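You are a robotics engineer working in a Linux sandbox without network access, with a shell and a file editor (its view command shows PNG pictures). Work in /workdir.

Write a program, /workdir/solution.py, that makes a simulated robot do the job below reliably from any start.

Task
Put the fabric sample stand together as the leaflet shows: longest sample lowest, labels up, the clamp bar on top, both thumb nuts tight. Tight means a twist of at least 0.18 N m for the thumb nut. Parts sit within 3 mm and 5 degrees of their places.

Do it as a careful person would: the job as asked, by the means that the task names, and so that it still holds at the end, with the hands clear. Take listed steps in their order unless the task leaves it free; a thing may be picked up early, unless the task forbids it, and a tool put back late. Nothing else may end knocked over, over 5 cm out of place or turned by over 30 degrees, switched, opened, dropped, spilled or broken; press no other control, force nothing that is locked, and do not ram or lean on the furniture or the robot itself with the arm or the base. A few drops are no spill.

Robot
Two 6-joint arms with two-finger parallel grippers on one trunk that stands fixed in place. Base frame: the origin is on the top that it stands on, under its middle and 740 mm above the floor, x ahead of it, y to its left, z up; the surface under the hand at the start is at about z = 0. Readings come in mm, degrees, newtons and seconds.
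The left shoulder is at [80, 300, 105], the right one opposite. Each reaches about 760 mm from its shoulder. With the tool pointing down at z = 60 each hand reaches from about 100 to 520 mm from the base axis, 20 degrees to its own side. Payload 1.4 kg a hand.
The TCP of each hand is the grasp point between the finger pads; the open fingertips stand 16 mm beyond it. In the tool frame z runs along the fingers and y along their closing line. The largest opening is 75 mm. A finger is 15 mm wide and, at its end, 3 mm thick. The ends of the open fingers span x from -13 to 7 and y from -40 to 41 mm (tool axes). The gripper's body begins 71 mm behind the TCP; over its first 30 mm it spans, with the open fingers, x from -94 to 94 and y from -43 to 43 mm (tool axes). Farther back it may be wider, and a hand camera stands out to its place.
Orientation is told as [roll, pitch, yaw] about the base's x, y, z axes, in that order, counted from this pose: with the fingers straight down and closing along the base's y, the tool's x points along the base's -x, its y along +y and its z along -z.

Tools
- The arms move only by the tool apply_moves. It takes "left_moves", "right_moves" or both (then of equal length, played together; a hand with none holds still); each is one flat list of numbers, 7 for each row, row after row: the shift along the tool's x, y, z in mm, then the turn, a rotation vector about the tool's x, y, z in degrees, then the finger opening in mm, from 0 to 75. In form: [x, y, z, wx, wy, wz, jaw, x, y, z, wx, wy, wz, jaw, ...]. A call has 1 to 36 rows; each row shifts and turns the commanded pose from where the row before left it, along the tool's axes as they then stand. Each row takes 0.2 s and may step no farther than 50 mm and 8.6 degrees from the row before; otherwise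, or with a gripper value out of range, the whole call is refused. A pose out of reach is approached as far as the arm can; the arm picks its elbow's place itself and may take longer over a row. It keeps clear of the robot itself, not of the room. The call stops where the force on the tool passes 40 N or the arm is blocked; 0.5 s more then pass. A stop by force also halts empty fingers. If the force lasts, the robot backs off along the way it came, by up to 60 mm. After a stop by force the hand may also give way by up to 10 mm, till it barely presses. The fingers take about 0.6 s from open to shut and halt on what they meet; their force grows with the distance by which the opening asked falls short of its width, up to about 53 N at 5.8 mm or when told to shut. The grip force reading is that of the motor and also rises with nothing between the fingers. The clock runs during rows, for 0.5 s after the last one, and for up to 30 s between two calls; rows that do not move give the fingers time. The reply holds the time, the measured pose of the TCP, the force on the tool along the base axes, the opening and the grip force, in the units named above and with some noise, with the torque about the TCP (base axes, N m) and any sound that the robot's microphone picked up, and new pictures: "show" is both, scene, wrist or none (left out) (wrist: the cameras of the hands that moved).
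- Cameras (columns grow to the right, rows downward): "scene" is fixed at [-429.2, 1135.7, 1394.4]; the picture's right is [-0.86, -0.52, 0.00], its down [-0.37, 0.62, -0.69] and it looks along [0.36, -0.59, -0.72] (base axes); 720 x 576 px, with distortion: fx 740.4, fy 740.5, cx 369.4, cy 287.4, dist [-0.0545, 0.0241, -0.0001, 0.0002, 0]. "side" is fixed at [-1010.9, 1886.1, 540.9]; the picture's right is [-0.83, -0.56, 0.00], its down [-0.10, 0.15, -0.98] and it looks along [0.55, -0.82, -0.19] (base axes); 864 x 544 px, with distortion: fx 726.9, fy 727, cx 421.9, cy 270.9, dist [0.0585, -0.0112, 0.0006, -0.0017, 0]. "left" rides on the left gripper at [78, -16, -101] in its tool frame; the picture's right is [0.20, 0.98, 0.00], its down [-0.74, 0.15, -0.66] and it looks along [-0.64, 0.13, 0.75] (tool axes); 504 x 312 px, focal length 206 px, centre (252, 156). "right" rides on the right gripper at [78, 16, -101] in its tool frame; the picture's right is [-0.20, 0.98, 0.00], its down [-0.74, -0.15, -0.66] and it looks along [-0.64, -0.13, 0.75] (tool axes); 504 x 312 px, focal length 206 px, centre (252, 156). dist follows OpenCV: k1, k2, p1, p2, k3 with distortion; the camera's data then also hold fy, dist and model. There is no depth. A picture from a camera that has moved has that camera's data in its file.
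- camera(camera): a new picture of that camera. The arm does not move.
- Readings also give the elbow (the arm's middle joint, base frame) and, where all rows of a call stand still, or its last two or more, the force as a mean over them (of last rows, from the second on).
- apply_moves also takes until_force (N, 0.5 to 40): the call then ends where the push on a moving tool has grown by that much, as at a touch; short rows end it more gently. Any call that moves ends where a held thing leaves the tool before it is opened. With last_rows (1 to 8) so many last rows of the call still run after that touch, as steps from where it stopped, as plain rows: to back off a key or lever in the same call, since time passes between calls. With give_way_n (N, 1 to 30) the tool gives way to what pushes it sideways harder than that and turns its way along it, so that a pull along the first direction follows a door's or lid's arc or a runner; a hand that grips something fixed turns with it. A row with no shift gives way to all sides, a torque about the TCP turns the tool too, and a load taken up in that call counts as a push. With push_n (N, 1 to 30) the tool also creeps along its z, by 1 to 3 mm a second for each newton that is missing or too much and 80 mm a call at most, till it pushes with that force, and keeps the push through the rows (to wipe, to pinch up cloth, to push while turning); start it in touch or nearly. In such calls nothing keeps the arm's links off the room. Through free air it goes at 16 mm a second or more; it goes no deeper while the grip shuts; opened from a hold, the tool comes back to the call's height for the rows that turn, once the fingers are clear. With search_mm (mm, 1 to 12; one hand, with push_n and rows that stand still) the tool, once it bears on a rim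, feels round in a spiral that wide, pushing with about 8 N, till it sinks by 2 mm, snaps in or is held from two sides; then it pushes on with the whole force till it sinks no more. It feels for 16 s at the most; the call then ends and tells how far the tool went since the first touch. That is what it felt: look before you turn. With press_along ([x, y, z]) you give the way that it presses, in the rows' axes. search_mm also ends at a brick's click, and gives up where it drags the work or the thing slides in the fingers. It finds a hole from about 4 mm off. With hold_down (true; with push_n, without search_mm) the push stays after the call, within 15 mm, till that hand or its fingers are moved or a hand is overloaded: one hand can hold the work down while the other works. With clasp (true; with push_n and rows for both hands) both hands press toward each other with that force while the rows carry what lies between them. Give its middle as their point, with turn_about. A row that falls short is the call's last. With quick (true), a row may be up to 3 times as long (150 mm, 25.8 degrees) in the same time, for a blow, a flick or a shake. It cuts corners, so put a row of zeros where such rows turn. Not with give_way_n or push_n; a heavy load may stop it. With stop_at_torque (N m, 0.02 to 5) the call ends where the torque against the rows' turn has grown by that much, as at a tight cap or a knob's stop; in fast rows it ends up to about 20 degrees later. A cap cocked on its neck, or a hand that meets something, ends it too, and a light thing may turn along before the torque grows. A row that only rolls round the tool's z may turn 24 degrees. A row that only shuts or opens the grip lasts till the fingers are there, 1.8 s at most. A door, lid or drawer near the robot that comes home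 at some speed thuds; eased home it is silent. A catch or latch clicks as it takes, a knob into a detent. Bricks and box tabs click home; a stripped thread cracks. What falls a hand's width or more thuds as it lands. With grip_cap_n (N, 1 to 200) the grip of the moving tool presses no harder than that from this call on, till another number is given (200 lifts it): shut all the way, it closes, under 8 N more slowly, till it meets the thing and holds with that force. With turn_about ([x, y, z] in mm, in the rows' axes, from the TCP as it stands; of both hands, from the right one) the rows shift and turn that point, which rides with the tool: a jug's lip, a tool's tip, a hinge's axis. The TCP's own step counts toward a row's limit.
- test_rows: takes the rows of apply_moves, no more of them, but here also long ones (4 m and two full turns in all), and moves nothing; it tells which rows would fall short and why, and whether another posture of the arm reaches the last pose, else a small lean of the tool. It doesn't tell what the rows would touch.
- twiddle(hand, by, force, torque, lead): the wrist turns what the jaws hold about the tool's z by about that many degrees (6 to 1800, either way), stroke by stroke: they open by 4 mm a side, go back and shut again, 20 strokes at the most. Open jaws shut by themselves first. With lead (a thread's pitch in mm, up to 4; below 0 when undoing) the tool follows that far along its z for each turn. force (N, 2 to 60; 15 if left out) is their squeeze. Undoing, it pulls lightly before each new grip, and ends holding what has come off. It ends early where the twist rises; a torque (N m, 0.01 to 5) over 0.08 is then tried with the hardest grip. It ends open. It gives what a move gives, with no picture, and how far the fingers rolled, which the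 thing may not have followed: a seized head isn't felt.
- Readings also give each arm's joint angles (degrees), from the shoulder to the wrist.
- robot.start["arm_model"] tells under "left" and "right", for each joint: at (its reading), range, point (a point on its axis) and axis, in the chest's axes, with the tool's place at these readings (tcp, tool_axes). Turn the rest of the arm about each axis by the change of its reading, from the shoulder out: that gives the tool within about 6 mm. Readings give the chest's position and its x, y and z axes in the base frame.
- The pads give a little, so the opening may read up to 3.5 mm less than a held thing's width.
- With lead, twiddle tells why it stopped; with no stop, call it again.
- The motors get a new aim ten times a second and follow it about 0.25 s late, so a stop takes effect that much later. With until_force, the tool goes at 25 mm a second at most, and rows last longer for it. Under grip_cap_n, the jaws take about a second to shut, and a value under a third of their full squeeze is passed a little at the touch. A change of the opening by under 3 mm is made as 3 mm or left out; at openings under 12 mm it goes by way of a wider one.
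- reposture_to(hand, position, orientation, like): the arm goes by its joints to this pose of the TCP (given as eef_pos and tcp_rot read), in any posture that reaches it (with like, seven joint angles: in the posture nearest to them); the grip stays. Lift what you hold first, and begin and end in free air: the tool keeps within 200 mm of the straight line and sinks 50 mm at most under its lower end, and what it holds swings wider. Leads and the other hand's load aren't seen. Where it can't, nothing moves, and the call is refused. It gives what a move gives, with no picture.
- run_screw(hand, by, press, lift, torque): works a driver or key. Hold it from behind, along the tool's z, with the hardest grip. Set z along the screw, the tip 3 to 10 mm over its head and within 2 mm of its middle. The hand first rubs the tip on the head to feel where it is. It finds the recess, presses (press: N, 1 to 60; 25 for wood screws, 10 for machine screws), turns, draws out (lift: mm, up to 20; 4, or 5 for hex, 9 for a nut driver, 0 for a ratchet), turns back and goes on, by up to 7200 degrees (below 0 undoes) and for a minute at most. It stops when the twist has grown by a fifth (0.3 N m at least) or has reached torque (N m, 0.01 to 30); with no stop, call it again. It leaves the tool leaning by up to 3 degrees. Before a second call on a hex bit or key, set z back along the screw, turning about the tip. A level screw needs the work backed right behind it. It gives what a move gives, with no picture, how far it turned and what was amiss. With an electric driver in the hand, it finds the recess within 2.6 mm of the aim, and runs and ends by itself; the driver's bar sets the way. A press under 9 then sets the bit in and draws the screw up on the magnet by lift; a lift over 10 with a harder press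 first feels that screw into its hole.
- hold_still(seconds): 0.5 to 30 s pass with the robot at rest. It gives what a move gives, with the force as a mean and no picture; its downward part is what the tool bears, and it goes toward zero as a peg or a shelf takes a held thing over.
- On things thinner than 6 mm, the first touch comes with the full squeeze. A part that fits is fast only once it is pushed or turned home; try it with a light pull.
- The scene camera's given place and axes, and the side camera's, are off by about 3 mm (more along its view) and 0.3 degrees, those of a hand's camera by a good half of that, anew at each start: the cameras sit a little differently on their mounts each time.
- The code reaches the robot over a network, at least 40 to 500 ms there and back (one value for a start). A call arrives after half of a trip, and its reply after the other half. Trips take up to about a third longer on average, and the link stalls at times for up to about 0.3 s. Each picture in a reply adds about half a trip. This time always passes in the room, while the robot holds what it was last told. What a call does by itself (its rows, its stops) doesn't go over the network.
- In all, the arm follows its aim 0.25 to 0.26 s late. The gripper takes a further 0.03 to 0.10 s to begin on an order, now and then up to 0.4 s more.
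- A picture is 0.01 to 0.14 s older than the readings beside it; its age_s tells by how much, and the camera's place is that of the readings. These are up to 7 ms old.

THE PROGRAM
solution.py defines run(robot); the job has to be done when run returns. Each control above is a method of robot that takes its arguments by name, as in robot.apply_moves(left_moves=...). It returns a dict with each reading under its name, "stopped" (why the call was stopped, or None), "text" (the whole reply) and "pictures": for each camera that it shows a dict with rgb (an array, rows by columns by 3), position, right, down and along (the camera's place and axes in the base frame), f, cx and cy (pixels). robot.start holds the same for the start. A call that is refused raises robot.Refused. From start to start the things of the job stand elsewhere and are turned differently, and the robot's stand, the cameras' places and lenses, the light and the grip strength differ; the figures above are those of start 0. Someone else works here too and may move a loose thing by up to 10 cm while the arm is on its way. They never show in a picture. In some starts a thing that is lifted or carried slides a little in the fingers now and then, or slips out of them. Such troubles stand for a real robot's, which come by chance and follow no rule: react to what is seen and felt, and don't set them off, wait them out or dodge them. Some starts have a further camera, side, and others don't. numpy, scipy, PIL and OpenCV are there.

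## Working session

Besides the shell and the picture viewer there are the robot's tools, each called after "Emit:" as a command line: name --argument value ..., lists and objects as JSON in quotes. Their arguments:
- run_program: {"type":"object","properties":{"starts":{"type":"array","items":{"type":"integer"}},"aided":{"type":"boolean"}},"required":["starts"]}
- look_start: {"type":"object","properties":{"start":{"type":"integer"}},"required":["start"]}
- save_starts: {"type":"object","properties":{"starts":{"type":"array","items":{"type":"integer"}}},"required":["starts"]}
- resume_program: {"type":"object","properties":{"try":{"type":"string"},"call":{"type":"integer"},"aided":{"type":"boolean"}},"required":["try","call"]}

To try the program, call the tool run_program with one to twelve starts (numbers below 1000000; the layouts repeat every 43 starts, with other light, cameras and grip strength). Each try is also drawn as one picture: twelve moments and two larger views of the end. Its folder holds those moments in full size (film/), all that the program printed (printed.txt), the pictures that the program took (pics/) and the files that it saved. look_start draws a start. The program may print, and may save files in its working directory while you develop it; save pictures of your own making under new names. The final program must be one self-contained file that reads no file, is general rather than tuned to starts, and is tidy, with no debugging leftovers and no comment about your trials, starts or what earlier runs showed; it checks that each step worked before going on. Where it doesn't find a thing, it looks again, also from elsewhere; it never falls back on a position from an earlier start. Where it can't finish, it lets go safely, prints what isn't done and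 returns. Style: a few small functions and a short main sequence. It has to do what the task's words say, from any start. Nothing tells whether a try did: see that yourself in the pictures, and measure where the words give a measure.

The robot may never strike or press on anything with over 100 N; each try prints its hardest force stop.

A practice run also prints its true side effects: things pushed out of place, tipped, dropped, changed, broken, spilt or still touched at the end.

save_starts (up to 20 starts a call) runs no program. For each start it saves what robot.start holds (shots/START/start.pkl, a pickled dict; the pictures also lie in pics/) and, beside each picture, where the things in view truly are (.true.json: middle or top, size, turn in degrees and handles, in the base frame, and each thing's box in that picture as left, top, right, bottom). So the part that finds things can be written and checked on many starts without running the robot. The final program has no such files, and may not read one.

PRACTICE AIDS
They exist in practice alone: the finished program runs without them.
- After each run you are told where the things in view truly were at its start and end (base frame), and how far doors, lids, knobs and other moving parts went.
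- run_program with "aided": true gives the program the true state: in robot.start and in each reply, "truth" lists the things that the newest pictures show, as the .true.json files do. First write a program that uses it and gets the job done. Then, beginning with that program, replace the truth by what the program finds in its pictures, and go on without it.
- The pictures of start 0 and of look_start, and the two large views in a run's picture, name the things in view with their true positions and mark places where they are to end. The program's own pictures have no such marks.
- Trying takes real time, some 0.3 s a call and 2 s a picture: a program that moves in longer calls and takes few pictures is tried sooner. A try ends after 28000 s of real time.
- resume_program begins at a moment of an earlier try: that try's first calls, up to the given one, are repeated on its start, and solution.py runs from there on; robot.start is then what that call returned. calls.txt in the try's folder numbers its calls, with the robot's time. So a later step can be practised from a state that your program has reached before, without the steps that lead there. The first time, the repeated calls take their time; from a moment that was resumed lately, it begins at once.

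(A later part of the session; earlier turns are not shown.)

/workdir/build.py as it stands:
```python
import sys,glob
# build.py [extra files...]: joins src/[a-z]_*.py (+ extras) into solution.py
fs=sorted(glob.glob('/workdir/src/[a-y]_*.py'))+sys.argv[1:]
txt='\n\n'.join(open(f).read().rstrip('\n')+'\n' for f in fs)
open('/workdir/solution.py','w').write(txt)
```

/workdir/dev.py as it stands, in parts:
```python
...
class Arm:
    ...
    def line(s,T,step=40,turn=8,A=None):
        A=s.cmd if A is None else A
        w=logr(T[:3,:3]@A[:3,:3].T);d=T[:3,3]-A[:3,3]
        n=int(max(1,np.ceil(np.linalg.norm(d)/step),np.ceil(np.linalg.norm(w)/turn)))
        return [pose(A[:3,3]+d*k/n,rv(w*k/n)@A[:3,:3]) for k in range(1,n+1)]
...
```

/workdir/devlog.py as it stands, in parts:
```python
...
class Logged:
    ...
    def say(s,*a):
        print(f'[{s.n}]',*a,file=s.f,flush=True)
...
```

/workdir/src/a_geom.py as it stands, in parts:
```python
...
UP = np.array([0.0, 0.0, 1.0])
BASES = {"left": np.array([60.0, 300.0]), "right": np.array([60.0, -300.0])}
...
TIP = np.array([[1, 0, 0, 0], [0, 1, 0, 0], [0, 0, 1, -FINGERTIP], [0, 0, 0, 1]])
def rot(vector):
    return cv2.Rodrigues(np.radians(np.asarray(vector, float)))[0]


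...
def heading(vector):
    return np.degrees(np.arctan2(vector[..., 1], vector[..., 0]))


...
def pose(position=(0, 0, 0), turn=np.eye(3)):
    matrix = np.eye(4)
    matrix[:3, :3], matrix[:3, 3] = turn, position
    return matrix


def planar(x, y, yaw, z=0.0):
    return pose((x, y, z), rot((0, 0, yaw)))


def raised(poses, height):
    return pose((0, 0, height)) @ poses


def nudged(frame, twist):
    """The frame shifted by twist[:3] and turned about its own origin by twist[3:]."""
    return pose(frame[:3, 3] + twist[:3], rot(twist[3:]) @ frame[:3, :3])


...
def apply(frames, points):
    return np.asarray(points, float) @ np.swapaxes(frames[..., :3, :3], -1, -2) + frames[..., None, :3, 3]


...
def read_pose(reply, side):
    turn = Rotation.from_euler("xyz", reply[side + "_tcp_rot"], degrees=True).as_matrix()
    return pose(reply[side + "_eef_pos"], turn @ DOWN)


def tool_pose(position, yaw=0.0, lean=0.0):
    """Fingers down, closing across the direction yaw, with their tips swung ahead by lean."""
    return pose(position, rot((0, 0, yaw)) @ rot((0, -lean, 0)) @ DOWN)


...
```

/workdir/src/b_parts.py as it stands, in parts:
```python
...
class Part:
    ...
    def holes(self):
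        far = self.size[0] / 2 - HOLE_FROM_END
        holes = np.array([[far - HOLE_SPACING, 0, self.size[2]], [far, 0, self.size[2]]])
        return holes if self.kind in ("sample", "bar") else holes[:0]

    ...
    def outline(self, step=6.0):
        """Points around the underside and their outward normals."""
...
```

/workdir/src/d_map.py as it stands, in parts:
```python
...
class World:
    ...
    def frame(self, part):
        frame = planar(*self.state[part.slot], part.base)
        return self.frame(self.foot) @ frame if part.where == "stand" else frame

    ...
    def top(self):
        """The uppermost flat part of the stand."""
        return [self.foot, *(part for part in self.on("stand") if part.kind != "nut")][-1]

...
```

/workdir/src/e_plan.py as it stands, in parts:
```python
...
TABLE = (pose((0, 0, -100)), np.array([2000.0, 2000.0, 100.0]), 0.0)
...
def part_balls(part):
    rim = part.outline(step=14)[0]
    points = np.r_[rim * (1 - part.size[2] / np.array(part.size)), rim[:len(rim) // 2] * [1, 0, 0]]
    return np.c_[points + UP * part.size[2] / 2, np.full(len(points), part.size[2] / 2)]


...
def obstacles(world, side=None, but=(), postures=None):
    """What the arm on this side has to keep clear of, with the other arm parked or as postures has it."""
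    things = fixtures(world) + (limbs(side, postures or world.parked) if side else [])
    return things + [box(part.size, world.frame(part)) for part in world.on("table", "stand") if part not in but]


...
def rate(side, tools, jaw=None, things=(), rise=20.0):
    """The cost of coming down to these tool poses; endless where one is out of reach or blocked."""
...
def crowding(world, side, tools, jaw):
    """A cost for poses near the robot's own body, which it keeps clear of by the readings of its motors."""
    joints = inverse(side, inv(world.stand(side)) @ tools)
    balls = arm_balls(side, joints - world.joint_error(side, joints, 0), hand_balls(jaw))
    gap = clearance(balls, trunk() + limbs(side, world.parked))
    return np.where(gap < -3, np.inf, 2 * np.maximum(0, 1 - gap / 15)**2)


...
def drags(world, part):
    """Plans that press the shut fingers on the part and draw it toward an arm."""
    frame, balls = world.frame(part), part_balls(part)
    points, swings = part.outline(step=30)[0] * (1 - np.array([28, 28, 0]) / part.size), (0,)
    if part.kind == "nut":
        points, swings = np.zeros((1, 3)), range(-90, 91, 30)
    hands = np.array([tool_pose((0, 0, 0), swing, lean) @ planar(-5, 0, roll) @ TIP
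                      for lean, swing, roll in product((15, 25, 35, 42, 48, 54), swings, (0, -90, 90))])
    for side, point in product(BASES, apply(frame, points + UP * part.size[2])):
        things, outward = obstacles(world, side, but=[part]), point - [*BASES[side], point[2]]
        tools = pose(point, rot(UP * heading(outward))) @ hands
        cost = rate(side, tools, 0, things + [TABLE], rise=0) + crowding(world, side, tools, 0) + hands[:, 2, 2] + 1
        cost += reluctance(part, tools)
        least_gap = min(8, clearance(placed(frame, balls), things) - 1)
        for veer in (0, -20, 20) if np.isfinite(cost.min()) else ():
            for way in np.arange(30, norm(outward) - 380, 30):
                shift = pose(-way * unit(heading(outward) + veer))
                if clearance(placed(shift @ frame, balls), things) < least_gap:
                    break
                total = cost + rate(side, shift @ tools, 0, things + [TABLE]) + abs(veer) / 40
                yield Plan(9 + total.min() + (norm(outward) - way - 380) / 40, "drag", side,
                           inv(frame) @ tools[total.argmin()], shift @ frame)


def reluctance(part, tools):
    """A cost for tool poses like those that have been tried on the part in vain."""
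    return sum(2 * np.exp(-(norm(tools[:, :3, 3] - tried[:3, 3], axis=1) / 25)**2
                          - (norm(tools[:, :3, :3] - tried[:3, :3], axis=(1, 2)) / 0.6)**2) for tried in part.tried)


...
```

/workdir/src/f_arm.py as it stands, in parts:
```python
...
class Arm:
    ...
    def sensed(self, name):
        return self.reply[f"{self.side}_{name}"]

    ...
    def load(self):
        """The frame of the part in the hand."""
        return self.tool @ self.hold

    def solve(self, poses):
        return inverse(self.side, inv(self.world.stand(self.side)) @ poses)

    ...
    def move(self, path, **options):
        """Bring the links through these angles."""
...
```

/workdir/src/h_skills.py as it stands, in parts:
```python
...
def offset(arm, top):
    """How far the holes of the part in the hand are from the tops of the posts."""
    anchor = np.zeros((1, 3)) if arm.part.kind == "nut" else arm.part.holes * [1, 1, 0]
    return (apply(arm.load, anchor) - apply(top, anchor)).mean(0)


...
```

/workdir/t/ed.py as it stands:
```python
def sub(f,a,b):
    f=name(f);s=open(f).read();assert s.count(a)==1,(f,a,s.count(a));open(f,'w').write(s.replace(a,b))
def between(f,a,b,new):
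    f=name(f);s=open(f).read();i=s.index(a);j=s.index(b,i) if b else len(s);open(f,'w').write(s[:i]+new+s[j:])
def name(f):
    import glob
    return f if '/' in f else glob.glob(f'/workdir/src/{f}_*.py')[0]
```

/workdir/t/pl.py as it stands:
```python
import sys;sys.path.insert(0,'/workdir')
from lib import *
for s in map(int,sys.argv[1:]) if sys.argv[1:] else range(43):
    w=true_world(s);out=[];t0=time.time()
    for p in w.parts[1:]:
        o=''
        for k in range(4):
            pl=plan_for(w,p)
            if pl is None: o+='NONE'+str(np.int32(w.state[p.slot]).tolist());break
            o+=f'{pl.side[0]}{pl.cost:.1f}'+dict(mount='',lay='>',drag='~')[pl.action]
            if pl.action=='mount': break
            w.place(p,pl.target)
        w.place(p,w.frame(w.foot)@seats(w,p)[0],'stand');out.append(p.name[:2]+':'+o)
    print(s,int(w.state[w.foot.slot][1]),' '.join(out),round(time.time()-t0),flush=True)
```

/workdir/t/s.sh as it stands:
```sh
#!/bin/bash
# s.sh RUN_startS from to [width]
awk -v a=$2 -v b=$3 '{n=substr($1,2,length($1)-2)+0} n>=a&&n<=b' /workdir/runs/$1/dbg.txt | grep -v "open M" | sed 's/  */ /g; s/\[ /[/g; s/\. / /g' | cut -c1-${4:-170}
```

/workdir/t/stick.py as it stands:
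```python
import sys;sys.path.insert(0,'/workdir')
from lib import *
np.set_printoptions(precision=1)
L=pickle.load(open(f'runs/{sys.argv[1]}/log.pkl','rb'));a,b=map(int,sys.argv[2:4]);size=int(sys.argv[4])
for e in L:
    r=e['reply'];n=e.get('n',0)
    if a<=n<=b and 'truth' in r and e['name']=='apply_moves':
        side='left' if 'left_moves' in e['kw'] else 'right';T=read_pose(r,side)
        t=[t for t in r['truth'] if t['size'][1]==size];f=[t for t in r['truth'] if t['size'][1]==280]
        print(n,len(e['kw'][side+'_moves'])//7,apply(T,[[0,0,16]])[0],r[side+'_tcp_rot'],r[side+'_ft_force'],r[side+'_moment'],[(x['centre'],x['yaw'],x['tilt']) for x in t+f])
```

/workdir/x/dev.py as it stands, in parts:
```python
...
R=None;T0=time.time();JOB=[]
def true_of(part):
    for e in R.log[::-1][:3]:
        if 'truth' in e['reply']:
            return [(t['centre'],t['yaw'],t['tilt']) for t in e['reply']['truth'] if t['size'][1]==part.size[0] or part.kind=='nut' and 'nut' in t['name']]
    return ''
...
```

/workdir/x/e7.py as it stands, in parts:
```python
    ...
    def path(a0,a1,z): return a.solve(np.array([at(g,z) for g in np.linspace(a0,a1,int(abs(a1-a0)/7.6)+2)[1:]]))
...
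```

```bash
cd /workdir && export OMP_NUM_THREADS=1 OPENBLAS_NUM_THREADS=1; for a in "031_start259 95 103 208" "031_start292 38 44 250" "031_start295 197 202 145" "031_start296 86 91 229"; do echo $a; python3 t/stick.py $a | sed 's/  */ /g; s/\.0//g' | cut -c1-200; done
```

```text
031_start259 95 103 208
95 6 [392.5 -19.7 106.7] [4, -22.4, -1.5] [2.1, -2, 0.6] [0, 02, -03] [([382, -30, 107], -90, 1), ([365, -30, 49], -90, 0)]
96 8 [392.1 -20.1 96.4] [5, -21.6, -1.6] [-0.5, 0.1, 0.6] [-01, -02, -02] [([382, -30, 97], -90, 2), ([365, -30, 49], -90, 0)]
97 5 [392.8 -20.5 86.7] [2.6, -23.7, -0.5] [-0.9, -1.3, 3.9] [0, -0.17, -04] [([382, -30, 87], -89, 3), ([365, -30, 49], -90, 0)]
98 2 [392.4 -19.8 98.1] [2.8, -23.4, 0.1] [-1.7, 2.6, -2.2] [-03, -01, -04] [([382, -30, 99], -89, 2), ([365, -30, 49], -90, 0)]
99 5 [393.8 -21.4 86.8] [2.8, -23.8, 0.2] [-0.5, 0.3, 6.4] [-04, -0.33, -04] [([384, -31, 87], -88, 10), ([365, -30, 49], -90, 0)]
100 2 [391.8 -20.8 96.3] [3.1, -22.7, -1.4] [-1.7, 2.2, -1.8] [03, -02, 04] [([382, -30, 97], -90, 9), ([365, -30, 49], -90, 0)]
101 5 [393.3 -21.7 81.1] [3, -22.8, -1.5] [0.7, -0.4, 2.9] [04, -0.11, 03] [([383, -31, 82], -90, 9), ([365, -30, 49], -90, 0)]
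102 9 [393.7 -22.7 74.9] [1, -25.1, -1.2] [-4.2, 2.1, 15.4] [0, -0.32, 0.11] [([384, -31, 77], -90, 12), ([365, -30, 49], -90, 0)]
103 9 [391.8 -19. 116. ] [1.6, -23.5, -1.5] [0, 0.1, -1.1] [-02, -04, 03] [([382, -29, 116], -90, 9), ([365, -30, 49], -90, 0)]
031_start292 38 44 250
38 7 [ 401.2 -127.3 116.9] [-1.7, -24.3, 47.9] [0.3, -0.7, 0.5] [-02, -01, -01] [([383, -157, 112], -45, 2), ([385, -152, 49], -45, 0)]
39 5 [ 402.3 -126.8 95.5] [-0.4, -21.6, 47.4] [-1.8, -2.1, 0.9] [07, -0.11, -04] [([384, -156, 93], -44, 1), ([385, -152, 49], -45, 0)]
40 4 [ 403. -128.1 94.7] [-2.2, -25.9, 48.2] [-0.4, -0.1, 6.4] [07, -06, -02] [([384, -156, 88], -44, 3), ([385, -152, 49], -45, 0)]
41 2 [ 401.6 -126. 95.5] [-1.6, -24.8, 48.6] [-1.9, -0.5, -1.8] [02, -01, 0] [([384, -155, 90], -44, 2), ([385, -152, 49], -45, 0)]
42 4 [ 402.6 -125.7 81.6] [-1.7, -25, 48.7] [-0.4, 0.1, -0.2] [01, 0, -02] [([385, -155, 75], -44, 6), ([385, -152, 49], -45, 0)]
43 11 [ 403. -124.7 34.2] [-2, -25.8, 48.8] [0.7, -0.4, 8.2] [-0.21, 0.38, -0.18] [([385, -155, 29], -44, 3), ([385, -152, 49], -45, 0)]
44 10 [ 401.5 -125.2 127.5] [-1.8, -25.1, 49] [-0.5, -0.5, -1.3] [-04, 0, 01] [([383, -155, 121], -44, 1), ([385, -152, 49], -45, 0)]
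031_start295 197 202 145
197 2 [401.9 23.3 94.2] [1.5, -19.4, -1.5] [-2.3, 2.6, -0.6] [-01, -01, -02] [([414, 21, 99], -89, 4), ([365, 20, 49], -90, 0)]
198 5 [403. 24.4 86.7] [1.6, -20.2, -1.2] [-1.7, -0.6, 9] [-01, -0.39, 0] [([414, 21, 93], -88, 10), ([365, 20, 49], -90, 0)]
199 2 [403. 23.5 92.4] [2, -18.8, -2.9] [-1.3, 1.1, -2.9] [0, -03, 01] [([414, 19, 97], -90, 9), ([365, 20, 49], -90, 0)]
200 4 [403.9 24.2 80.6] [1.6, -19.2, -3.1] [-0.3, -1.1, 3.3] [03, -03, 03] [([415, 20, 86], -90, 9), ([365, 20, 49], -90, 0)]
201 5 [403.9 24.1 77.2] [0.8, -20.2, -3.1] [-2.6, 0.8, 11.9] [02, -0.16, 04] [([415, 20, 84], -90, 10), ([365, 20, 49], -90, 0)]
202 7 [402.5 25.2 114.8] [1, -18.8, -3.3] [-1.3, 1.1, -2.3] [-05, 01, 02] [([413, 21, 119], -91, 8), ([365, 20, 49], -90, 0)]
031_start296 86 91 229
86 4 [402. -74.2 85.6] [0, -22.1, 2.9] [-1, 0.3, 5.8] [0, -0.35, -09] [([372, -80, 83], -90, 5), ([365, -80, 49], -90, 0)]
87 2 [403.3 -77.7 94.2] [-0.2, -21.6, 3.4] [-1.8, -0.7, -1.2] [02, -03, -04] [([372, -81, 92], -89, 4), ([365, -80, 49], -90, 0)]
88 4 [403.7 -77.4 85.8] [-0.1, -21.7, 3.4] [-2, 0.2, 6.3] [-06, -0.36, -0.1] [([372, -81, 84], -89, 4), ([365, -80, 49], -90, 0)]
89 2 [402.5 -75.3 94.1] [-0.2, -21.2, 1.9] [-2.2, -2.1, -1.5] [03, -02, 01] [([372, -79, 92], -91, 4), ([365, -80, 49], -90, 0)]
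90 4 [403.2 -75.7 85.4] [-1.1, -21.8, 2] [-1.7, 0.2, 8.5] [01, -0.44, -01] [([373, -80, 83], -91, 5), ([365, -80, 49], -90, 0)]
91 7 [402.4 -76.9 124.9] [-1.4, -21.7, 2] [-1.3, -1.3, -1.8] [06, -05, 02] [([372, -80, 122], -91, 4), ([365, -80, 49], -90, 0)]
```

```bash
cd /workdir && export OMP_NUM_THREADS=1 OPENBLAS_NUM_THREADS=1; cat > t/catch.py <<'E'
import sys,re;sys.path.insert(0,'/workdir')
from lib import *
for d in sorted(glob.glob(f'runs/{sys.argv[1]}*')):
    L={e.get('n'):e for e in pickle.load(open(d+'/log.pkl','rb'))};t0=None
    for l in open(d+'/dbg.txt'):
        m=re.match(r'\[(\d+)\]',l)
        if not m: continue
        n=int(m[1])
        if 'threaded' in l and 'None' not in l[:60] and 'nut' not in l: t0=n;side=l.split()[2];name=l.split()[3]
        if t0 and ('let go' in l or 'sticks' in l):
            o=[]
            for k in range(t0+1,n,2):
                r=L[k]['reply'];T=read_pose(r,side);F=np.array(r[side+'_ft_force']);M=np.array(r[side+'_moment'])
                y=T[:3,1];tip=apply(T,[[0,0,16]])[0]
                o.append(f'({F[2]:.0f} {M@y*100:.0f} {M[2]*100:.0f})')
            if len(o)>1: print(d[-3:],name[:4],' '.join(o))
            t0=None
E
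python3 t/catch.py 031
```

```text
259 navy (6 -30 -7) (3 -23 -9) (2 -1 1) (3 -22 -10) (-1 0 -2)
259 gree (4 -17 -4) (6 -33 -4) (3 -11 3)
259 gree (-0 2 -2) (0 -0 -1)
259 beig (4 4 -2) (7 10 0) (5 3 2) (1 3 -2)
259 clam (5 13 1) (7 -21 -6) (0 0 1)
262 clam (6 -20 -2) (5 -16 -11) (4 16 2)
264 red (0 -1 1) (1 -1 0)
270 clam (0 5 -5) (1 6 3)
272 navy (5 -31 -8) (1 -5 -7)
272 red (7 9 0) (1 5 -2)
272 grey (5 -20 -5) (0 3 -7)
276 beig (6 -2 -4) (8 -39 -2) (4 -21 10) (8 -39 -5)
276 clam (0 3 1) (2 3 -10)
284 navy (6 -5 -2) (0 3 -5)
284 gree (1 4 -5) (10 -56 -9) (9 -53 2) (0 0 -7)
284 beig (0 -1 -4) (11 11 -3) (10 -42 2) (1 1 -3)
286 navy (6 -35 -5) (6 -37 -2) (1 -3 0)
292 navy (6 -9 -2) (-0 -1 -2)
295 red (4 -29 -2) (5 2 -1) (1 3 2)
295 beig (4 -24 -3) (5 3 -5) (7 -43 8) (4 7 -8) (9 -39 0) (3 -3 3)
295 beig (4 -25 -1) (7 -44 7) (0 0 0)
296 teal (5 -22 -12) (8 -48 -10) (5 -3 0) (8 -48 -12) (4 -25 -10) (9 -1 -2) (8 -48 -13) (3 -22 -6) (11 3 2) (6 -35 -9) (6 -36 -10)
296 gree (5 -7 -2) (9 -51 -8) (5 -1 -1) (1 0 -3)
296 red (4 -1 2) (9 -2 0) (7 -7 2) (4 7 -2) (10 -9 1) (11 -6 1) (9 -2 -2) (6 -41 6) (4 6 -1) (2 -9 -3) (1 -1 -2)
296 beig (7 7 1) (1 3 0)
296 grey (1 3 -1) (8 -48 -5) (6 4 4) (9 -43 -7) (6 -23 -10) (9 -43 -2) (2 0 -4)
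298 gree (4 -21 -3) (6 -35 -10) (6 -33 3) (3 -17 -1) (3 -16 -8) (1 -0 2)
298 red (6 5 -3) (10 6 2) (6 -36 11) (10 3 -3) (7 -33 -4) (5 -22 10) (1 1 0)
298 grey (4 -16 -4) (1 3 -3)
```

```bash
cd /workdir && export OMP_NUM_THREADS=1 OPENBLAS_NUM_THREADS=1; cat devlog.py | head -40; cat > x/exp_lower.py <<'E'
RNG=np.random.default_rng(1)
_lower=lower
COUNT=[0]
def lower(arm,top,depth):
    part=arm.part
    hole=top@pose(part.holes[0]*[1,1,0]);back=inv(hole)@top@inv(arm.hold)
    def truth():
        t=true_of(part);return (t[0][0][2],t[0][2]) if t else (0,0)
    for k in range(16):
        m=k%4
        if m==0: bias=RNG.normal(0,[0.7,0.7,0,0,0,0.6])
        H=nudged(hole,bias)
        arm.line(raised(H,-5)@back,spacing=6)
        z0=truth()
        t=np.linspace(0,1,33)[1:]
        if m:
            a,b=[None,(1.5,2.0),(0,2.5),(2.5,3.0)][m]
            tw=np.c_[a*np.sin(4*np.pi*t),a*np.sin(6*np.pi*t),-8-10*t,0*t,0*t,b*np.sin(8*np.pi*t)]
            arm.move(arm.solve(np.array([nudged(H,x)@back for x in tw])))
            z1=truth()
        else: z1=z0
        arm.line(raised(H,-23)@back,spacing=6)
        R.say('LOW',part.name[:4],m,int(offset(arm,top)[2]<-16),round(offset(arm,top)[2],1),z0,z1,truth(),arm.sensed('ft_force'),arm.sensed('moment'),[ (t['centre'],t['yaw']) for t in R.log[-1]['reply']['truth'] if t['size'][1]==280])
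    arm.line(raised(top,-5)@inv(arm.hold),spacing=6)
    COUNT[0]+=1
    if COUNT[0]>=3: raise RuntimeError('done')
    _lower(arm,top,depth)
E
python3 build.py x/dev.py x/exp_lower.py && python3 t/pl.py 37 1 34
```

```text
import pickle,time,sys
import numpy as np
class Logged:
    """wraps the robot, keeps every call and reply"""
    def __init__(s,robot,first=0):
        s._r=robot;s.start=robot.start;s.Refused=robot.Refused;s.log=[dict(name='start',kw={},reply=dict(robot.start))];s.n=first
        s.f=open('dbg.txt','w')
    def say(s,*a):
        print(f'[{s.n}]',*a,file=s.f,flush=True)
    def __getattr__(s,name):
        fn=getattr(s._r,name)
        def call(**kw):
            t=time.time();r=fn(**kw);s.n+=1
            s.log.append(dict(name=name,kw=kw,reply={**r,'pictures':{k:{a:b for a,b in v.items() if a!='rgb'} for k,v in r.get('pictures',{}).items()}},n=s.n,dt=time.time()-t))
            if r.get('stopped') or 'out of reach' in r['text']: s.say('STOP',r['stopped'],' '.join(l for l in r['text'].split('\n') if not l.startswith(('left_','right_','chest','clock')))[:300])
            return r
        return call
    def dump(s): pickle.dump(s.log,open('log.pkl','wb'))
37 20 na:r0.8 te:l0.5 gr:l3.3>r0.7 ye:r0.7 re:l0.4 be:r2.9>l0.4 gr:r1.3 cl:l0.6 fi:l0.5 se:r10.3~r0.3 7
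1 -30 na:r0.6 te:r0.6 gr:l1.0 ye:r3.3>l0.8 re:l0.8 be:r3.0>r0.4 gr:r3.5>l0.9 cl:r0.8 fi:r1.2 se:l0.5 8
34 -152 na:r0.6 te:l3.2>r0.4 gr:l4.7>r0.4 ye:r0.2 re:r0.2 be:NONE[805, -216, -91] gr:r3.2>r0.4 cl:r9.6~r0.5 fi:r0.6 se:r0.0 14
```

```bash
cd /workdir && export OMP_NUM_THREADS=1 OPENBLAS_NUM_THREADS=1; python3 - <<'E'
import sys;sys.path.insert(0,'t')
from ed import *
between('e','    frame, balls = world.frame(part), part_balls(part)\n','        least_gap','''    frame, balls, (rim, normals) = world.frame(part), part_balls(part), part.outline(step=30)
    spots = [(point - inset * normal, inset) for point, normal in zip(rim, normals) for inset in (7, 14)
             if (abs(point - inset * normal) <= np.array(part.size) / 2 - [inset, inset, 0] + 0.1).all()]
    spots, swings = ([(np.zeros(3), 14)], range(-90, 91, 30)) if part.kind == "nut" else (spots, (0,))
    hands = np.array([tool_pose((0, 0, 0), swing, lean) @ planar(-5 * (roll == 0), 0, roll) @ TIP
                      for lean, swing, roll in product((15, 25, 35, 42, 48, 54), swings, (0, -90, 90))])
    for side, (spot, inset) in product(BASES, spots):
        point = apply(frame, [spot + UP * part.size[2]])[0]
        things, outward = obstacles(world, side, but=[part]), point - [*BASES[side], point[2]]
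        tools = pose(point, rot(UP * heading(outward))) @ hands
        cost = rate(side, tools, 0, things + [TABLE], rise=0) + crowding(world, side, tools, 0) + reluctance(part, tools)
        cost += hands[:, 2, 2] + 1 + (14 - inset) / 5
''')
between('e','    frame, balls, (rim','    hands = np.array(','''    frame, balls = world.frame(part), part_balls(part)
    spots, swings = [(np.zeros(3), 0)], range(-90, 91, 30)
    if part.kind != "nut":
        rim, swings = part.outline(step=30)[0], (0,)
        spots = [(spot, risk) for inset, risk in ((14, 0), (7, 1.5))
                 for spot in rim * (1 - np.array([2, 2, 0]) * inset / part.size)]
''')
sub('e','for side, (spot, inset) in product(BASES, spots):','for side, (spot, risk) in product(BASES, spots):')
sub('e','        cost += hands[:, 2, 2] + 1 + (14 - inset) / 5\n','        cost += risk + 1 + hands[:, 2, 2]\n')
E
python3 t/pl.py 34 18 40 22;python3 build.py x/dev.py x/exp_lower.py
```

```text
34 -152 na:r0.6 te:l3.2>r0.4 gr:l4.7>r0.4 ye:r0.2 re:r0.2 be:r13.8~r0.4 gr:r3.2>r0.4 cl:r9.6~r0.5 fi:r0.6 se:r0.0 19
18 -152 na:r1.0 te:r0.3 gr:l2.9>r0.2 ye:r0.2 re:r0.1 be:r10.9~r3.4>r0.4 gr:r2.4 cl:r0.7 fi:r1.0 se:r0.0 12
40 -81 na:r4.1>r0.7 te:r0.3 gr:r3.0 ye:r0.4 re:r0.2 be:r12.0~r3.4>r0.5 gr:r0.2 cl:r2.5 fi:l0.5 se:r0.5 14
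22 -180 na:r0.5 te:r3.4>r0.6 gr:l2.9>r0.2 ye:r3.2>r0.4 re:r0.5 be:r9.8~r1.1 gr:r0.2 cl:r3.2 fi:r0.1 se:r0.5 12
```

Emit:
run_program --starts '[296,298,259,295,284,286]' --aided true

```text
start 296: the program ran to its end; ended at 1646 s after 853 calls; force stops 0; side effects: none; picture: runs/032_start296/film.png
truly, at the start (base frame, mm): fabric sample middle [324.0, -348.0, 4.0], turned -94.0 degrees; fabric sample middle [342.0, 84.0, 4.0], turned -90.0 degrees; fabric sample middle [218.0, 297.0, 4.0], turned 158.0 degrees; fabric sample middle [434.0, -240.0, 4.0], turned 96.0 degrees; fabric sample middle [413.0, 189.0, 4.0], turned -68.0 degrees; fabric sample middle [339.0, -501.0, 4.0], turned -166.0 degrees; fabric sample middle [148.0, -409.0, 4.0], turned -172.0 degrees; clamp bar middle [197.0, -201.0, 5.0], turned -97.0 degrees; thumb nut middle [521.0, 272.0, 9.0], turned 0.0 degrees; thumb nut middle [555.0, 220.0, 9.0], turned -157.0 degrees; sample stand foot middle [365.0, -80.0, 49.0], turned -90.0 degrees; sample stand leaflet middle [679.0, -80.0, 133.0], turned -90.0 degrees; model trunk middle [475.0, 720.0, 16.0], turned -90.0 degrees
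truly, at the end (base frame, mm): fabric sample middle [362.0, -81.0, 24.0], turned -90.0 degrees; fabric sample middle [342.0, 84.0, 4.0], turned -90.0 degrees; fabric sample middle [218.0, 297.0, 4.0], turned 158.0 degrees; fabric sample middle [434.0, -240.0, 4.0], turned 96.0 degrees; fabric sample middle [413.0, 189.0, 4.0], turned -68.0 degrees; fabric sample middle [339.0, -501.0, 4.0], turned -166.0 degrees; fabric sample middle [148.0, -409.0, 4.0], turned -172.0 degrees; clamp bar middle [197.0, -201.0, 5.0], turned -97.0 degrees; thumb nut middle [521.0, 272.0, 9.0], turned 0.0 degrees; thumb nut middle [555.0, 220.0, 9.0], turned -157.0 degrees; model armchair middle [255.0, 720.0, 26.0], turned -90.0 degrees; model tree middle [340.0, 720.0, 32.0], turned -90.0 degrees; model side table middle [340.0, 805.0, 23.0], turned -90.0 degrees; model trunk middle [475.0, 720.0, 16.0], turned -90.0 degrees; model coffee table middle [255.0, 855.0, 20.0], turned -90.0 degrees; sample stand foot middle [365.0, -80.0, 49.0], turned -90.0 degrees
the right arm was stopped
Not finished: the navy sample can't be fitted. Still to be fitted: navy sample, teal sample, green sample, yellow sample, red sample, beige sample, grey sample, clamp bar, first thumb nut, second thumb nut

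start 298: the program ran to its end; ended at 723 s after 282 calls; force stops 0; side effects: samples green is still touched; picture: runs/032_start298/film.png
truly, at the start (base frame, mm): fabric sample middle [628.0, -226.0, 4.0], turned 136.0 degrees; fabric sample middle [281.0, -5.0, 4.0], turned -42.0 degrees; fabric sample middle [130.0, 158.0, 4.0], turned -22.0 degrees; fabric sample middle [539.0, -135.0, 4.0], turned -27.0 degrees; fabric sample middle [253.0, 80.0, 4.0], turned -46.0 degrees; fabric sample middle [781.0, -271.0, 4.0], turned 36.0 degrees; fabric sample middle [440.0, -470.0, 4.0], turned -131.0 degrees; clamp bar middle [254.0, -250.0, 5.0], turned -51.0 degrees; thumb nut middle [199.0, -172.0, 9.0], turned -51.0 degrees; thumb nut middle [397.0, 139.0, 9.0], turned 58.0 degrees; sample stand foot middle [385.0, -81.0, 49.0], turned -45.0 degrees; sample stand leaflet middle [607.0, 141.0, 133.0], turned -45.0 degrees
truly, at the end (base frame, mm): fabric sample middle [383.0, -83.0, 24.0], turned -46.0 degrees; fabric sample middle [391.0, -76.0, 32.0], turned -45.0 degrees; fabric sample middle [397.0, -69.0, 95.0], turned -45.0 degrees; fabric sample middle [539.0, -135.0, 4.0], turned -27.0 degrees; fabric sample middle [253.0, 80.0, 4.0], turned -46.0 degrees; fabric sample middle [781.0, -271.0, 4.0], turned 36.0 degrees; fabric sample middle [440.0, -470.0, 4.0], turned -131.0 degrees; clamp bar middle [254.0, -250.0, 5.0], turned -51.0 degrees; thumb nut middle [199.0, -172.0, 9.0], turned -51.0 degrees; thumb nut middle [397.0, 139.0, 9.0], turned 58.0 degrees; sample stand foot middle [385.0, -81.0, 49.0], turned -45.0 degrees; sample stand leaflet middle [607.0, 141.0, 133.0], turned -45.0 degrees
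the right arm was stopped
^^^^^^^^^^^^^^^^^^^^^^^^^^^^^^^^^^^^^^^^^^^^^^^^
  File "solution.py", line 1676, in g
    r=f(*a,**k)
  File "solution.py", line 1603, in attempt
    return step(*arguments)
  File "solution.py", line 1621, in advance
    (mount if plan.action == "mount" else lay)(arm, plan.target)
    ~~~~~~~~~~~~~~~~~~~~~~~~~~~~~~~~~~~~~~~~~~^^^^^^^^^^^^^^^^^^
  File "solution.py", line 1470, in mount
    lower(arm, top, depth)
    ~~~~~^^^^^^^^^^^^^^^^^
  File "solution.py", line 1755, in lower
    if COUNT[0]>=3: raise RuntimeError('done')
                    ^^^^^^^^^^^^^^^^^^^^^^^^^^
RuntimeError: done

start 259: the program ran to its end; ended at 568 s after 220 calls; force stops 0; side effects: samples teal is still touched; picture: runs/032_start259/film.png
truly, at the start (base frame, mm): fabric sample middle [307.0, -271.0, 4.0], turned -85.0 degrees; fabric sample middle [313.0, 112.0, 4.0], turned -84.0 degrees; fabric sample middle [296.0, 357.0, 4.0], turned -126.0 degrees; fabric sample middle [466.0, -163.0, 4.0], turned 105.0 degrees; fabric sample middle [429.0, 213.0, 4.0], turned -80.0 degrees; fabric sample middle [154.0, -409.0, 4.0], turned -164.0 degrees; fabric sample middle [508.0, -434.0, 4.0], turned 69.0 degrees; clamp bar middle [276.0, -180.0, 5.0], turned 106.0 degrees; thumb nut middle [102.0, 182.0, 9.0], turned 171.0 degrees; thumb nut middle [502.0, 55.0, 9.0], turned 63.0 degrees; sample stand foot middle [365.0, -30.0, 49.0], turned -90.0 degrees; sample stand leaflet middle [686.0, -22.0, 133.0], turned -89.0 degrees
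truly, at the end (base frame, mm): fabric sample middle [362.0, -29.0, 24.0], turned -90.0 degrees; fabric sample middle [372.0, -30.0, 94.0], turned -89.0 degrees; fabric sample middle [296.0, 357.0, 4.0], turned -126.0 degrees; fabric sample middle [466.0, -163.0, 4.0], turned 105.0 degrees; fabric sample middle [429.0, 213.0, 4.0], turned -80.0 degrees; fabric sample middle [154.0, -409.0, 4.0], turned -164.0 degrees; fabric sample middle [508.0, -434.0, 4.0], turned 69.0 degrees; clamp bar middle [276.0, -180.0, 5.0], turned 106.0 degrees; thumb nut middle [102.0, 182.0, 9.0], turned 171.0 degrees; thumb nut middle [502.0, 55.0, 9.0], turned 63.0 degrees; sample stand foot middle [365.0, -30.0, 49.0], turned -90.0 degrees; sample stand leaflet middle [686.0, -22.0, 133.0], turned -89.0 degrees
the teal sample sticks on the posts
^^^^^^^^^^^^^^^^^^^^^^^^^^^^^^^^^^^^^^^^^^^^^^^^
  File "solution.py", line 1676, in g
    r=f(*a,**k)
  File "solution.py", line 1603, in attempt
    return step(*arguments)
  File "solution.py", line 1621, in advance
    (mount if plan.action == "mount" else lay)(arm, plan.target)
    ~~~~~~~~~~~~~~~~~~~~~~~~~~~~~~~~~~~~~~~~~~^^^^^^^^^^^^^^^^^^
  File "solution.py", line 1470, in mount
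    lower(arm, top, depth)
    ~~~~~^^^^^^^^^^^^^^^^^
  File "solution.py", line 1755, in lower
    if COUNT[0]>=3: raise RuntimeError('done')
                    ^^^^^^^^^^^^^^^^^^^^^^^^^^
RuntimeError: done

start 295: the program ran to its end; ended at 611 s after 228 calls; force stops 0; side effects: samples blue is still touched; picture: runs/032_start295/film.png
truly, at the start (base frame, mm): fabric sample middle [401.0, -203.0, 4.0], turned -92.0 degrees; fabric sample middle [379.0, 137.0, 4.0], turned -96.0 degrees; fabric sample middle [531.0, 399.0, 4.0], turned 97.0 degrees; fabric sample middle [453.0, -109.0, 4.0], turned -92.0 degrees; fabric sample middle [428.0, 233.0, 4.0], turned -79.0 degrees; fabric sample middle [535.0, -357.0, 4.0], turned 104.0 degrees; fabric sample middle [259.0, -340.0, 4.0], turned -28.0 degrees; clamp bar middle [196.0, -199.0, 5.0], turned -133.0 degrees; thumb nut middle [544.0, 92.0, 9.0], turned -90.0 degrees; thumb nut middle [127.0, 241.0, 9.0], turned -11.0 degrees; sample stand foot middle [365.0, 20.0, 49.0], turned -90.0 degrees; sample stand leaflet middle [685.0, 10.0, 133.0], turned -91.0 degrees
truly, at the end (base frame, mm): fabric sample middle [361.0, 19.0, 89.0], turned -89.0 degrees; fabric sample middle [379.0, 137.0, 4.0], turned -96.0 degrees; fabric sample middle [531.0, 399.0, 4.0], turned 97.0 degrees; fabric sample middle [453.0, -109.0, 4.0], turned -92.0 degrees; fabric sample middle [428.0, 233.0, 4.0], turned -79.0 degrees; fabric sample middle [535.0, -357.0, 4.0], turned 104.0 degrees; fabric sample middle [259.0, -340.0, 4.0], turned -28.0 degrees; clamp bar middle [196.0, -199.0, 5.0], turned -133.0 degrees; thumb nut middle [544.0, 92.0, 9.0], turned -90.0 degrees; thumb nut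 middle [127.0, 241.0, 9.0], turned -11.0 degrees; sample stand foot middle [365.0, 20.0, 49.0], turned -90.0 degrees; sample stand leaflet middle [685.0, 10.0, 133.0], turned -91.0 degrees
the navy sample sticks on the posts
the navy sample sticks on the posts
^^^^^^^^^^^^^^^^^^^^^^^^^^^^^^^^^^^^^^^^^^^^^^^^
  File "solution.py", line 1676, in g
    r=f(*a,**k)
  File "solution.py", line 1603, in attempt
    return step(*arguments)
  File "solution.py", line 1621, in advance
    (mount if plan.action == "mount" else lay)(arm, plan.target)
    ~~~~~~~~~~~~~~~~~~~~~~~~~~~~~~~~~~~~~~~~~~^^^^^^^^^^^^^^^^^^
  File "solution.py", line 1470, in mount
    lower(arm, top, depth)
    ~~~~~^^^^^^^^^^^^^^^^^
  File "solution.py", line 1755, in lower
    if COUNT[0]>=3: raise RuntimeError('done')
                    ^^^^^^^^^^^^^^^^^^^^^^^^^^
RuntimeError: done

start 284: the program ran to its end; ended at 758 s after 316 calls; force stops 0; side effects: samples green is still touched; picture: runs/032_start284/film.png
truly, at the start (base frame, mm): fabric sample middle [383.0, -424.0, 4.0], turned -93.0 degrees; fabric sample middle [336.0, -79.0, 4.0], turned -95.0 degrees; fabric sample middle [366.0, 240.0, 4.0], turned 160.0 degrees; fabric sample middle [379.0, -326.0, 4.0], turned -104.0 degrees; fabric sample middle [300.0, 68.0, 4.0], turned -104.0 degrees; fabric sample middle [477.0, -534.0, 4.0], turned -73.0 degrees; fabric sample middle [124.0, -472.0, 4.0], turned -94.0 degrees; clamp bar middle [175.0, -312.0, 5.0], turned -50.0 degrees; thumb nut middle [138.0, -138.0, 9.0], turned 5.0 degrees; thumb nut middle [544.0, -88.0, 9.0], turned 156.0 degrees; sample stand foot middle [365.0, -180.0, 49.0], turned -90.0 degrees; sample stand leaflet middle [682.0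, -146.0, 133.0], turned -89.0 degrees; model tree middle [340.0, 620.0, 32.0], turned -90.0 degrees; model trunk middle [475.0, 620.0, 16.0], turned -90.0 degrees; model armchair middle [255.0, 620.0, 26.0], turned -90.0 degrees; model side table middle [340.0, 705.0, 23.0], turned -90.0 degrees
truly, at the end (base frame, mm): fabric sample middle [361.0, -180.0, 24.0], turned -90.0 degrees; fabric sample middle [373.0, -180.0, 32.0], turned -90.0 degrees; fabric sample middle [382.0, -180.0, 88.0], turned -90.0 degrees; fabric sample middle [379.0, -326.0, 4.0], turned -104.0 degrees; fabric sample middle [300.0, 68.0, 4.0], turned -104.0 degrees; fabric sample middle [477.0, -534.0, 4.0], turned -73.0 degrees; fabric sample middle [124.0, -472.0, 4.0], turned -94.0 degrees; clamp bar middle [175.0, -312.0, 5.0], turned -50.0 degrees; thumb nut middle [138.0, -138.0, 9.0], turned 5.0 degrees; thumb nut middle [544.0, -88.0, 9.0], turned 156.0 degrees; sample stand foot middle [365.0, -180.0, 49.0], turned -90.0 degrees; model armchair middle [255.0, 620.0, 26.0], turned -90.0 degrees; model tree middle [340.0, 620.0, 32.0], turned -90.0 degrees; sample stand leaflet middle [682.0, -146.0, 133.0], turned -89.0 degrees; model side table middle [340.0, 705.0, 23.0], turned -90.0 degrees; model coffee table middle [255.0, 755.0, 20.0], turned -90.0 degrees
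^^^^^^^^^^^^^^^^^^^^^^^^^^^^^^^^^^^^^^^^^^^^^^^^
  File "solution.py", line 1676, in g
    r=f(*a,**k)
  File "solution.py", line 1603, in attempt
    return step(*arguments)
  File "solution.py", line 1621, in advance
    (mount if plan.action == "mount" else lay)(arm, plan.target)
    ~~~~~~~~~~~~~~~~~~~~~~~~~~~~~~~~~~~~~~~~~~^^^^^^^^^^^^^^^^^^
  File "solution.py", line 1470, in mount
    lower(arm, top, depth)
    ~~~~~^^^^^^^^^^^^^^^^^
  File "solution.py", line 1755, in lower
    if COUNT[0]>=3: raise RuntimeError('done')
                    ^^^^^^^^^^^^^^^^^^^^^^^^^^
RuntimeError: done

start 286: the program ran to its end; ended at 636 s after 245 calls; force stops 0; side effects: samples green is still touched; picture: runs/032_start286/film.png
truly, at the start (base frame, mm): fabric sample middle [190.0, -445.0, 4.0], turned 93.0 degrees; fabric sample middle [384.0, -33.0, 4.0], turned -92.0 degrees; fabric sample middle [422.0, 110.0, 4.0], turned -95.0 degrees; fabric sample middle [447.0, -278.0, 4.0], turned -85.0 degrees; fabric sample middle [174.0, 127.0, 4.0], turned 153.0 degrees; fabric sample middle [454.0, -516.0, 4.0], turned -47.0 degrees; fabric sample middle [263.0, -587.0, 4.0], turned 81.0 degrees; clamp bar middle [199.0, -285.0, 5.0], turned -98.0 degrees; thumb nut middle [267.0, 114.0, 9.0], turned -77.0 degrees; thumb nut middle [539.0, -61.0, 9.0], turned -11.0 degrees; sample stand foot middle [365.0, -180.0, 49.0], turned -90.0 degrees; sample stand leaflet middle [679.0, -186.0, 133.0], turned -92.0 degrees; model tree middle [340.0, 620.0, 32.0], turned -90.0 degrees; model trunk middle [475.0, 620.0, 16.0], turned -90.0 degrees; model armchair middle [255.0, 620.0, 26.0], turned -90.0 degrees
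truly, at the end (base frame, mm): fabric sample middle [362.0, -179.0, 24.0], turned -90.0 degrees; fabric sample middle [373.0, -181.0, 32.0], turned -89.0 degrees; fabric sample middle [382.0, -180.0, 91.0], turned -90.0 degrees; fabric sample middle [447.0, -278.0, 4.0], turned -85.0 degrees; fabric sample middle [174.0, 127.0, 4.0], turned 153.0 degrees; fabric sample middle [454.0, -516.0, 4.0], turned -47.0 degrees; fabric sample middle [263.0, -587.0, 4.0], turned 81.0 degrees; clamp bar middle [199.0, -285.0, 5.0], turned -98.0 degrees; thumb nut middle [267.0, 114.0, 9.0], turned -77.0 degrees; thumb nut middle [539.0, -61.0, 9.0], turned -11.0 degrees; sample stand foot middle [365.0, -180.0, 49.0], turned -90.0 degrees; model armchair middle [255.0, 620.0, 26.0], turned -90.0 degrees; model tree middle [340.0, 620.0, 32.0], turned -90.0 degrees; sample stand leaflet middle [679.0, -186.0, 133.0], turned -92.0 degrees; model trunk middle [475.0, 620.0, 16.0], turned -90.0 degrees
^^^^^^^^^^^^^^^^^^^^^^^^^^^^^^^^^^^^^^^^^^^^^^^^
  File "solution.py", line 1676, in g
    r=f(*a,**k)
  File "solution.py", line 1603, in attempt
    return step(*arguments)
  File "solution.py", line 1621, in advance
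    (mount if plan.action == "mount" else lay)(arm, plan.target)
    ~~~~~~~~~~~~~~~~~~~~~~~~~~~~~~~~~~~~~~~~~~^^^^^^^^^^^^^^^^^^
  File "solution.py", line 1470, in mount
    lower(arm, top, depth)
    ~~~~~^^^^^^^^^^^^^^^^^
  File "solution.py", line 1755, in lower
    if COUNT[0]>=3: raise RuntimeError('done')
                    ^^^^^^^^^^^^^^^^^^^^^^^^^^
RuntimeError: done
```

```bash
cd /workdir && cat > t/lowexp.py <<'E'
import glob,re,collections,sys
c=collections.defaultdict(list)
for d in sorted(glob.glob(f'runs/{sys.argv[1]}*')):
    o=''
    for l in open(d+'/dbg.txt'):
        if 'LOW' in l:
            w=l.split();c[int(w[3])].append(int(w[4]));t=re.findall(r'\(([\d.]+), (\d+)\)',l)
            o+=(' | ' if w[3]=='0' else ' ')+w[4]+':'+(t[2][1] if len(t)>2 else '?')
    print(d[-3:],o)
print({k:(sum(v),len(v)) for k,v in c.items()})
E
python3 t/lowexp.py 032; t/s.sh 032_start296 0 120 200 | grep -v "obs\|tap\|LOW" | head -30;  t/s.sh 032_start298 0 400 300 | grep "STOP\|TROUBLE"
```

```text
259  | 0:2 1:2 1:2 1:2 | 0:3 1:2 1:3 1:3 | 0:5 1:5 1:5 1:5 | 1:5 1:5 1:5 1:5 | 0:2 1:2 1:2 1:1 | 1:5 1:5 0:6 1:5 | 1:6 1:5 1:5 1:6 | 1:6 1:5 1:5 1:5 | 1:0 0:1 1:0 1:0 | 0:1 1:1 1:1 1:1 | 1:1 1:1 1:1 1:1 | 0:2 1:1 1:1 1:1
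284  | 0:1 1:0 1:1 1:0 | 0:1 1:1 1:1 1:1 | 1:1 1:1 1:1 1:1 | 0:1 1:1 1:1 1:1 | 1:2 1:2 1:2 1:2 | 1:1 1:1 1:1 1:1 | 1:1 1:1 1:1 1:1 | 1:1 1:1 1:1 1:1 | 1:0 1:0 1:0 1:0 | 1:0 0:1 1:0 1:0 | 1:0 0:1 1:0 1:0 | 1:0 1:0 1:0 1:0
286  | 0:3 1:3 1:2 1:3 | 0:4 1:3 1:3 1:3 | 1:5 1:5 1:5 1:5 | 0:6 1:6 1:6 1:6 | 1:1 1:0 1:0 1:0 | 0:1 1:2 1:2 1:2 | 1:2 1:2 1:3 1:3 | 1:5 1:5 1:5 1:4 | 0:3 1:2 1:2 1:2 | 1:2 1:2 1:2 1:2 | 0:3 1:2 1:2 1:2 | 0:3 1:2 1:2 1:2
295  | 1:1 1:1 1:1 1:1 | 0:3 1:2 1:2 1:2 | 0:3 1:3 1:3 1:3 | 0:4 1:3 1:3 1:3 | 0:1 1:1 1:0 1:1 | 0:3 1:5 1:5 1:5 | 0:6 1:5 1:5 1:5 | 1:5 1:5 1:5 1:5 | 1:1 1:1 1:1 1:1 | 1:1 1:1 1:1 1:1 | 1:1 1:1 1:1 1:1 | 0:3 1:2 1:2 1:2
296 
298  | 1:0 1:1 1:0 0:2 | 1:6 0:7 1:6 1:6 | 1:6 1:6 0:7 1:6 | 1:6 1:6 1:6 1:6 | 1:2 1:1 1:1 1:2 | 1:1 1:1 1:1 1:1 | 1:6 1:6 1:6 1:7 | 1:6 1:6 1:6 1:7 | 1:0 1:0 1:0 1:0 | 1:0 1:0 1:0 1:0 | 1:0 0:1 1:0 1:0 | 1:3 1:3 1:3 1:3
{0: (37, 60), 1: (55, 60), 2: (58, 60), 3: (59, 60)}
[15] LEAFLET [584.4 -73.7 0 -0.8] foot [364.4 -77.4 0 -0.1]
[21] PLAN t=82 navy sample [322.8 -346.1 0 -4.4] ('mount', 'right', 0.5, array([37.7, 0 , 0 , 180 ]), 15, array([-3 , 0 , 19.8, 0 ]))
[28] over [0.6 0.3 14.8 0 -0.1 -0.1] [322.2 -346.7 0 -4.5] [([324.0, -348.0, 4.0], -94.0, 0)]
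[30] grip 48.8 57.3 tip [359.5 -349 -0.8] F [-0.3, 0.2, 5.4] M [-0.02, 0.03, -0.03]
[31] held d [-0.1 -0 -0.1 0 0 0.1] [41 1.] holes 2 tip [37.6 0 -0.7] load [322.2 -346.3 -0.1 -4.4] [([324.0, -347.0, 4.0], -94.0, 0)]
[41] STOP stopped in row 5 (right hand): the held thing left the tool; the commanded pose is now the measured one right joints allow a turn about the tool's z of: [90.0, -150.0] stopped in row 5 (righ
[41] TROUBLE the right arm was stopped
[197] STOP None right hand out of reach, approached as far as the arm can: row 5 (row 5: the arm would meet the robot's body; short by 4.0 mm and 0.0 degrees) right joints allow a turn about the tool's z of: [110.0, 0.0]
[197] TROUBLE the right arm was stopped
```

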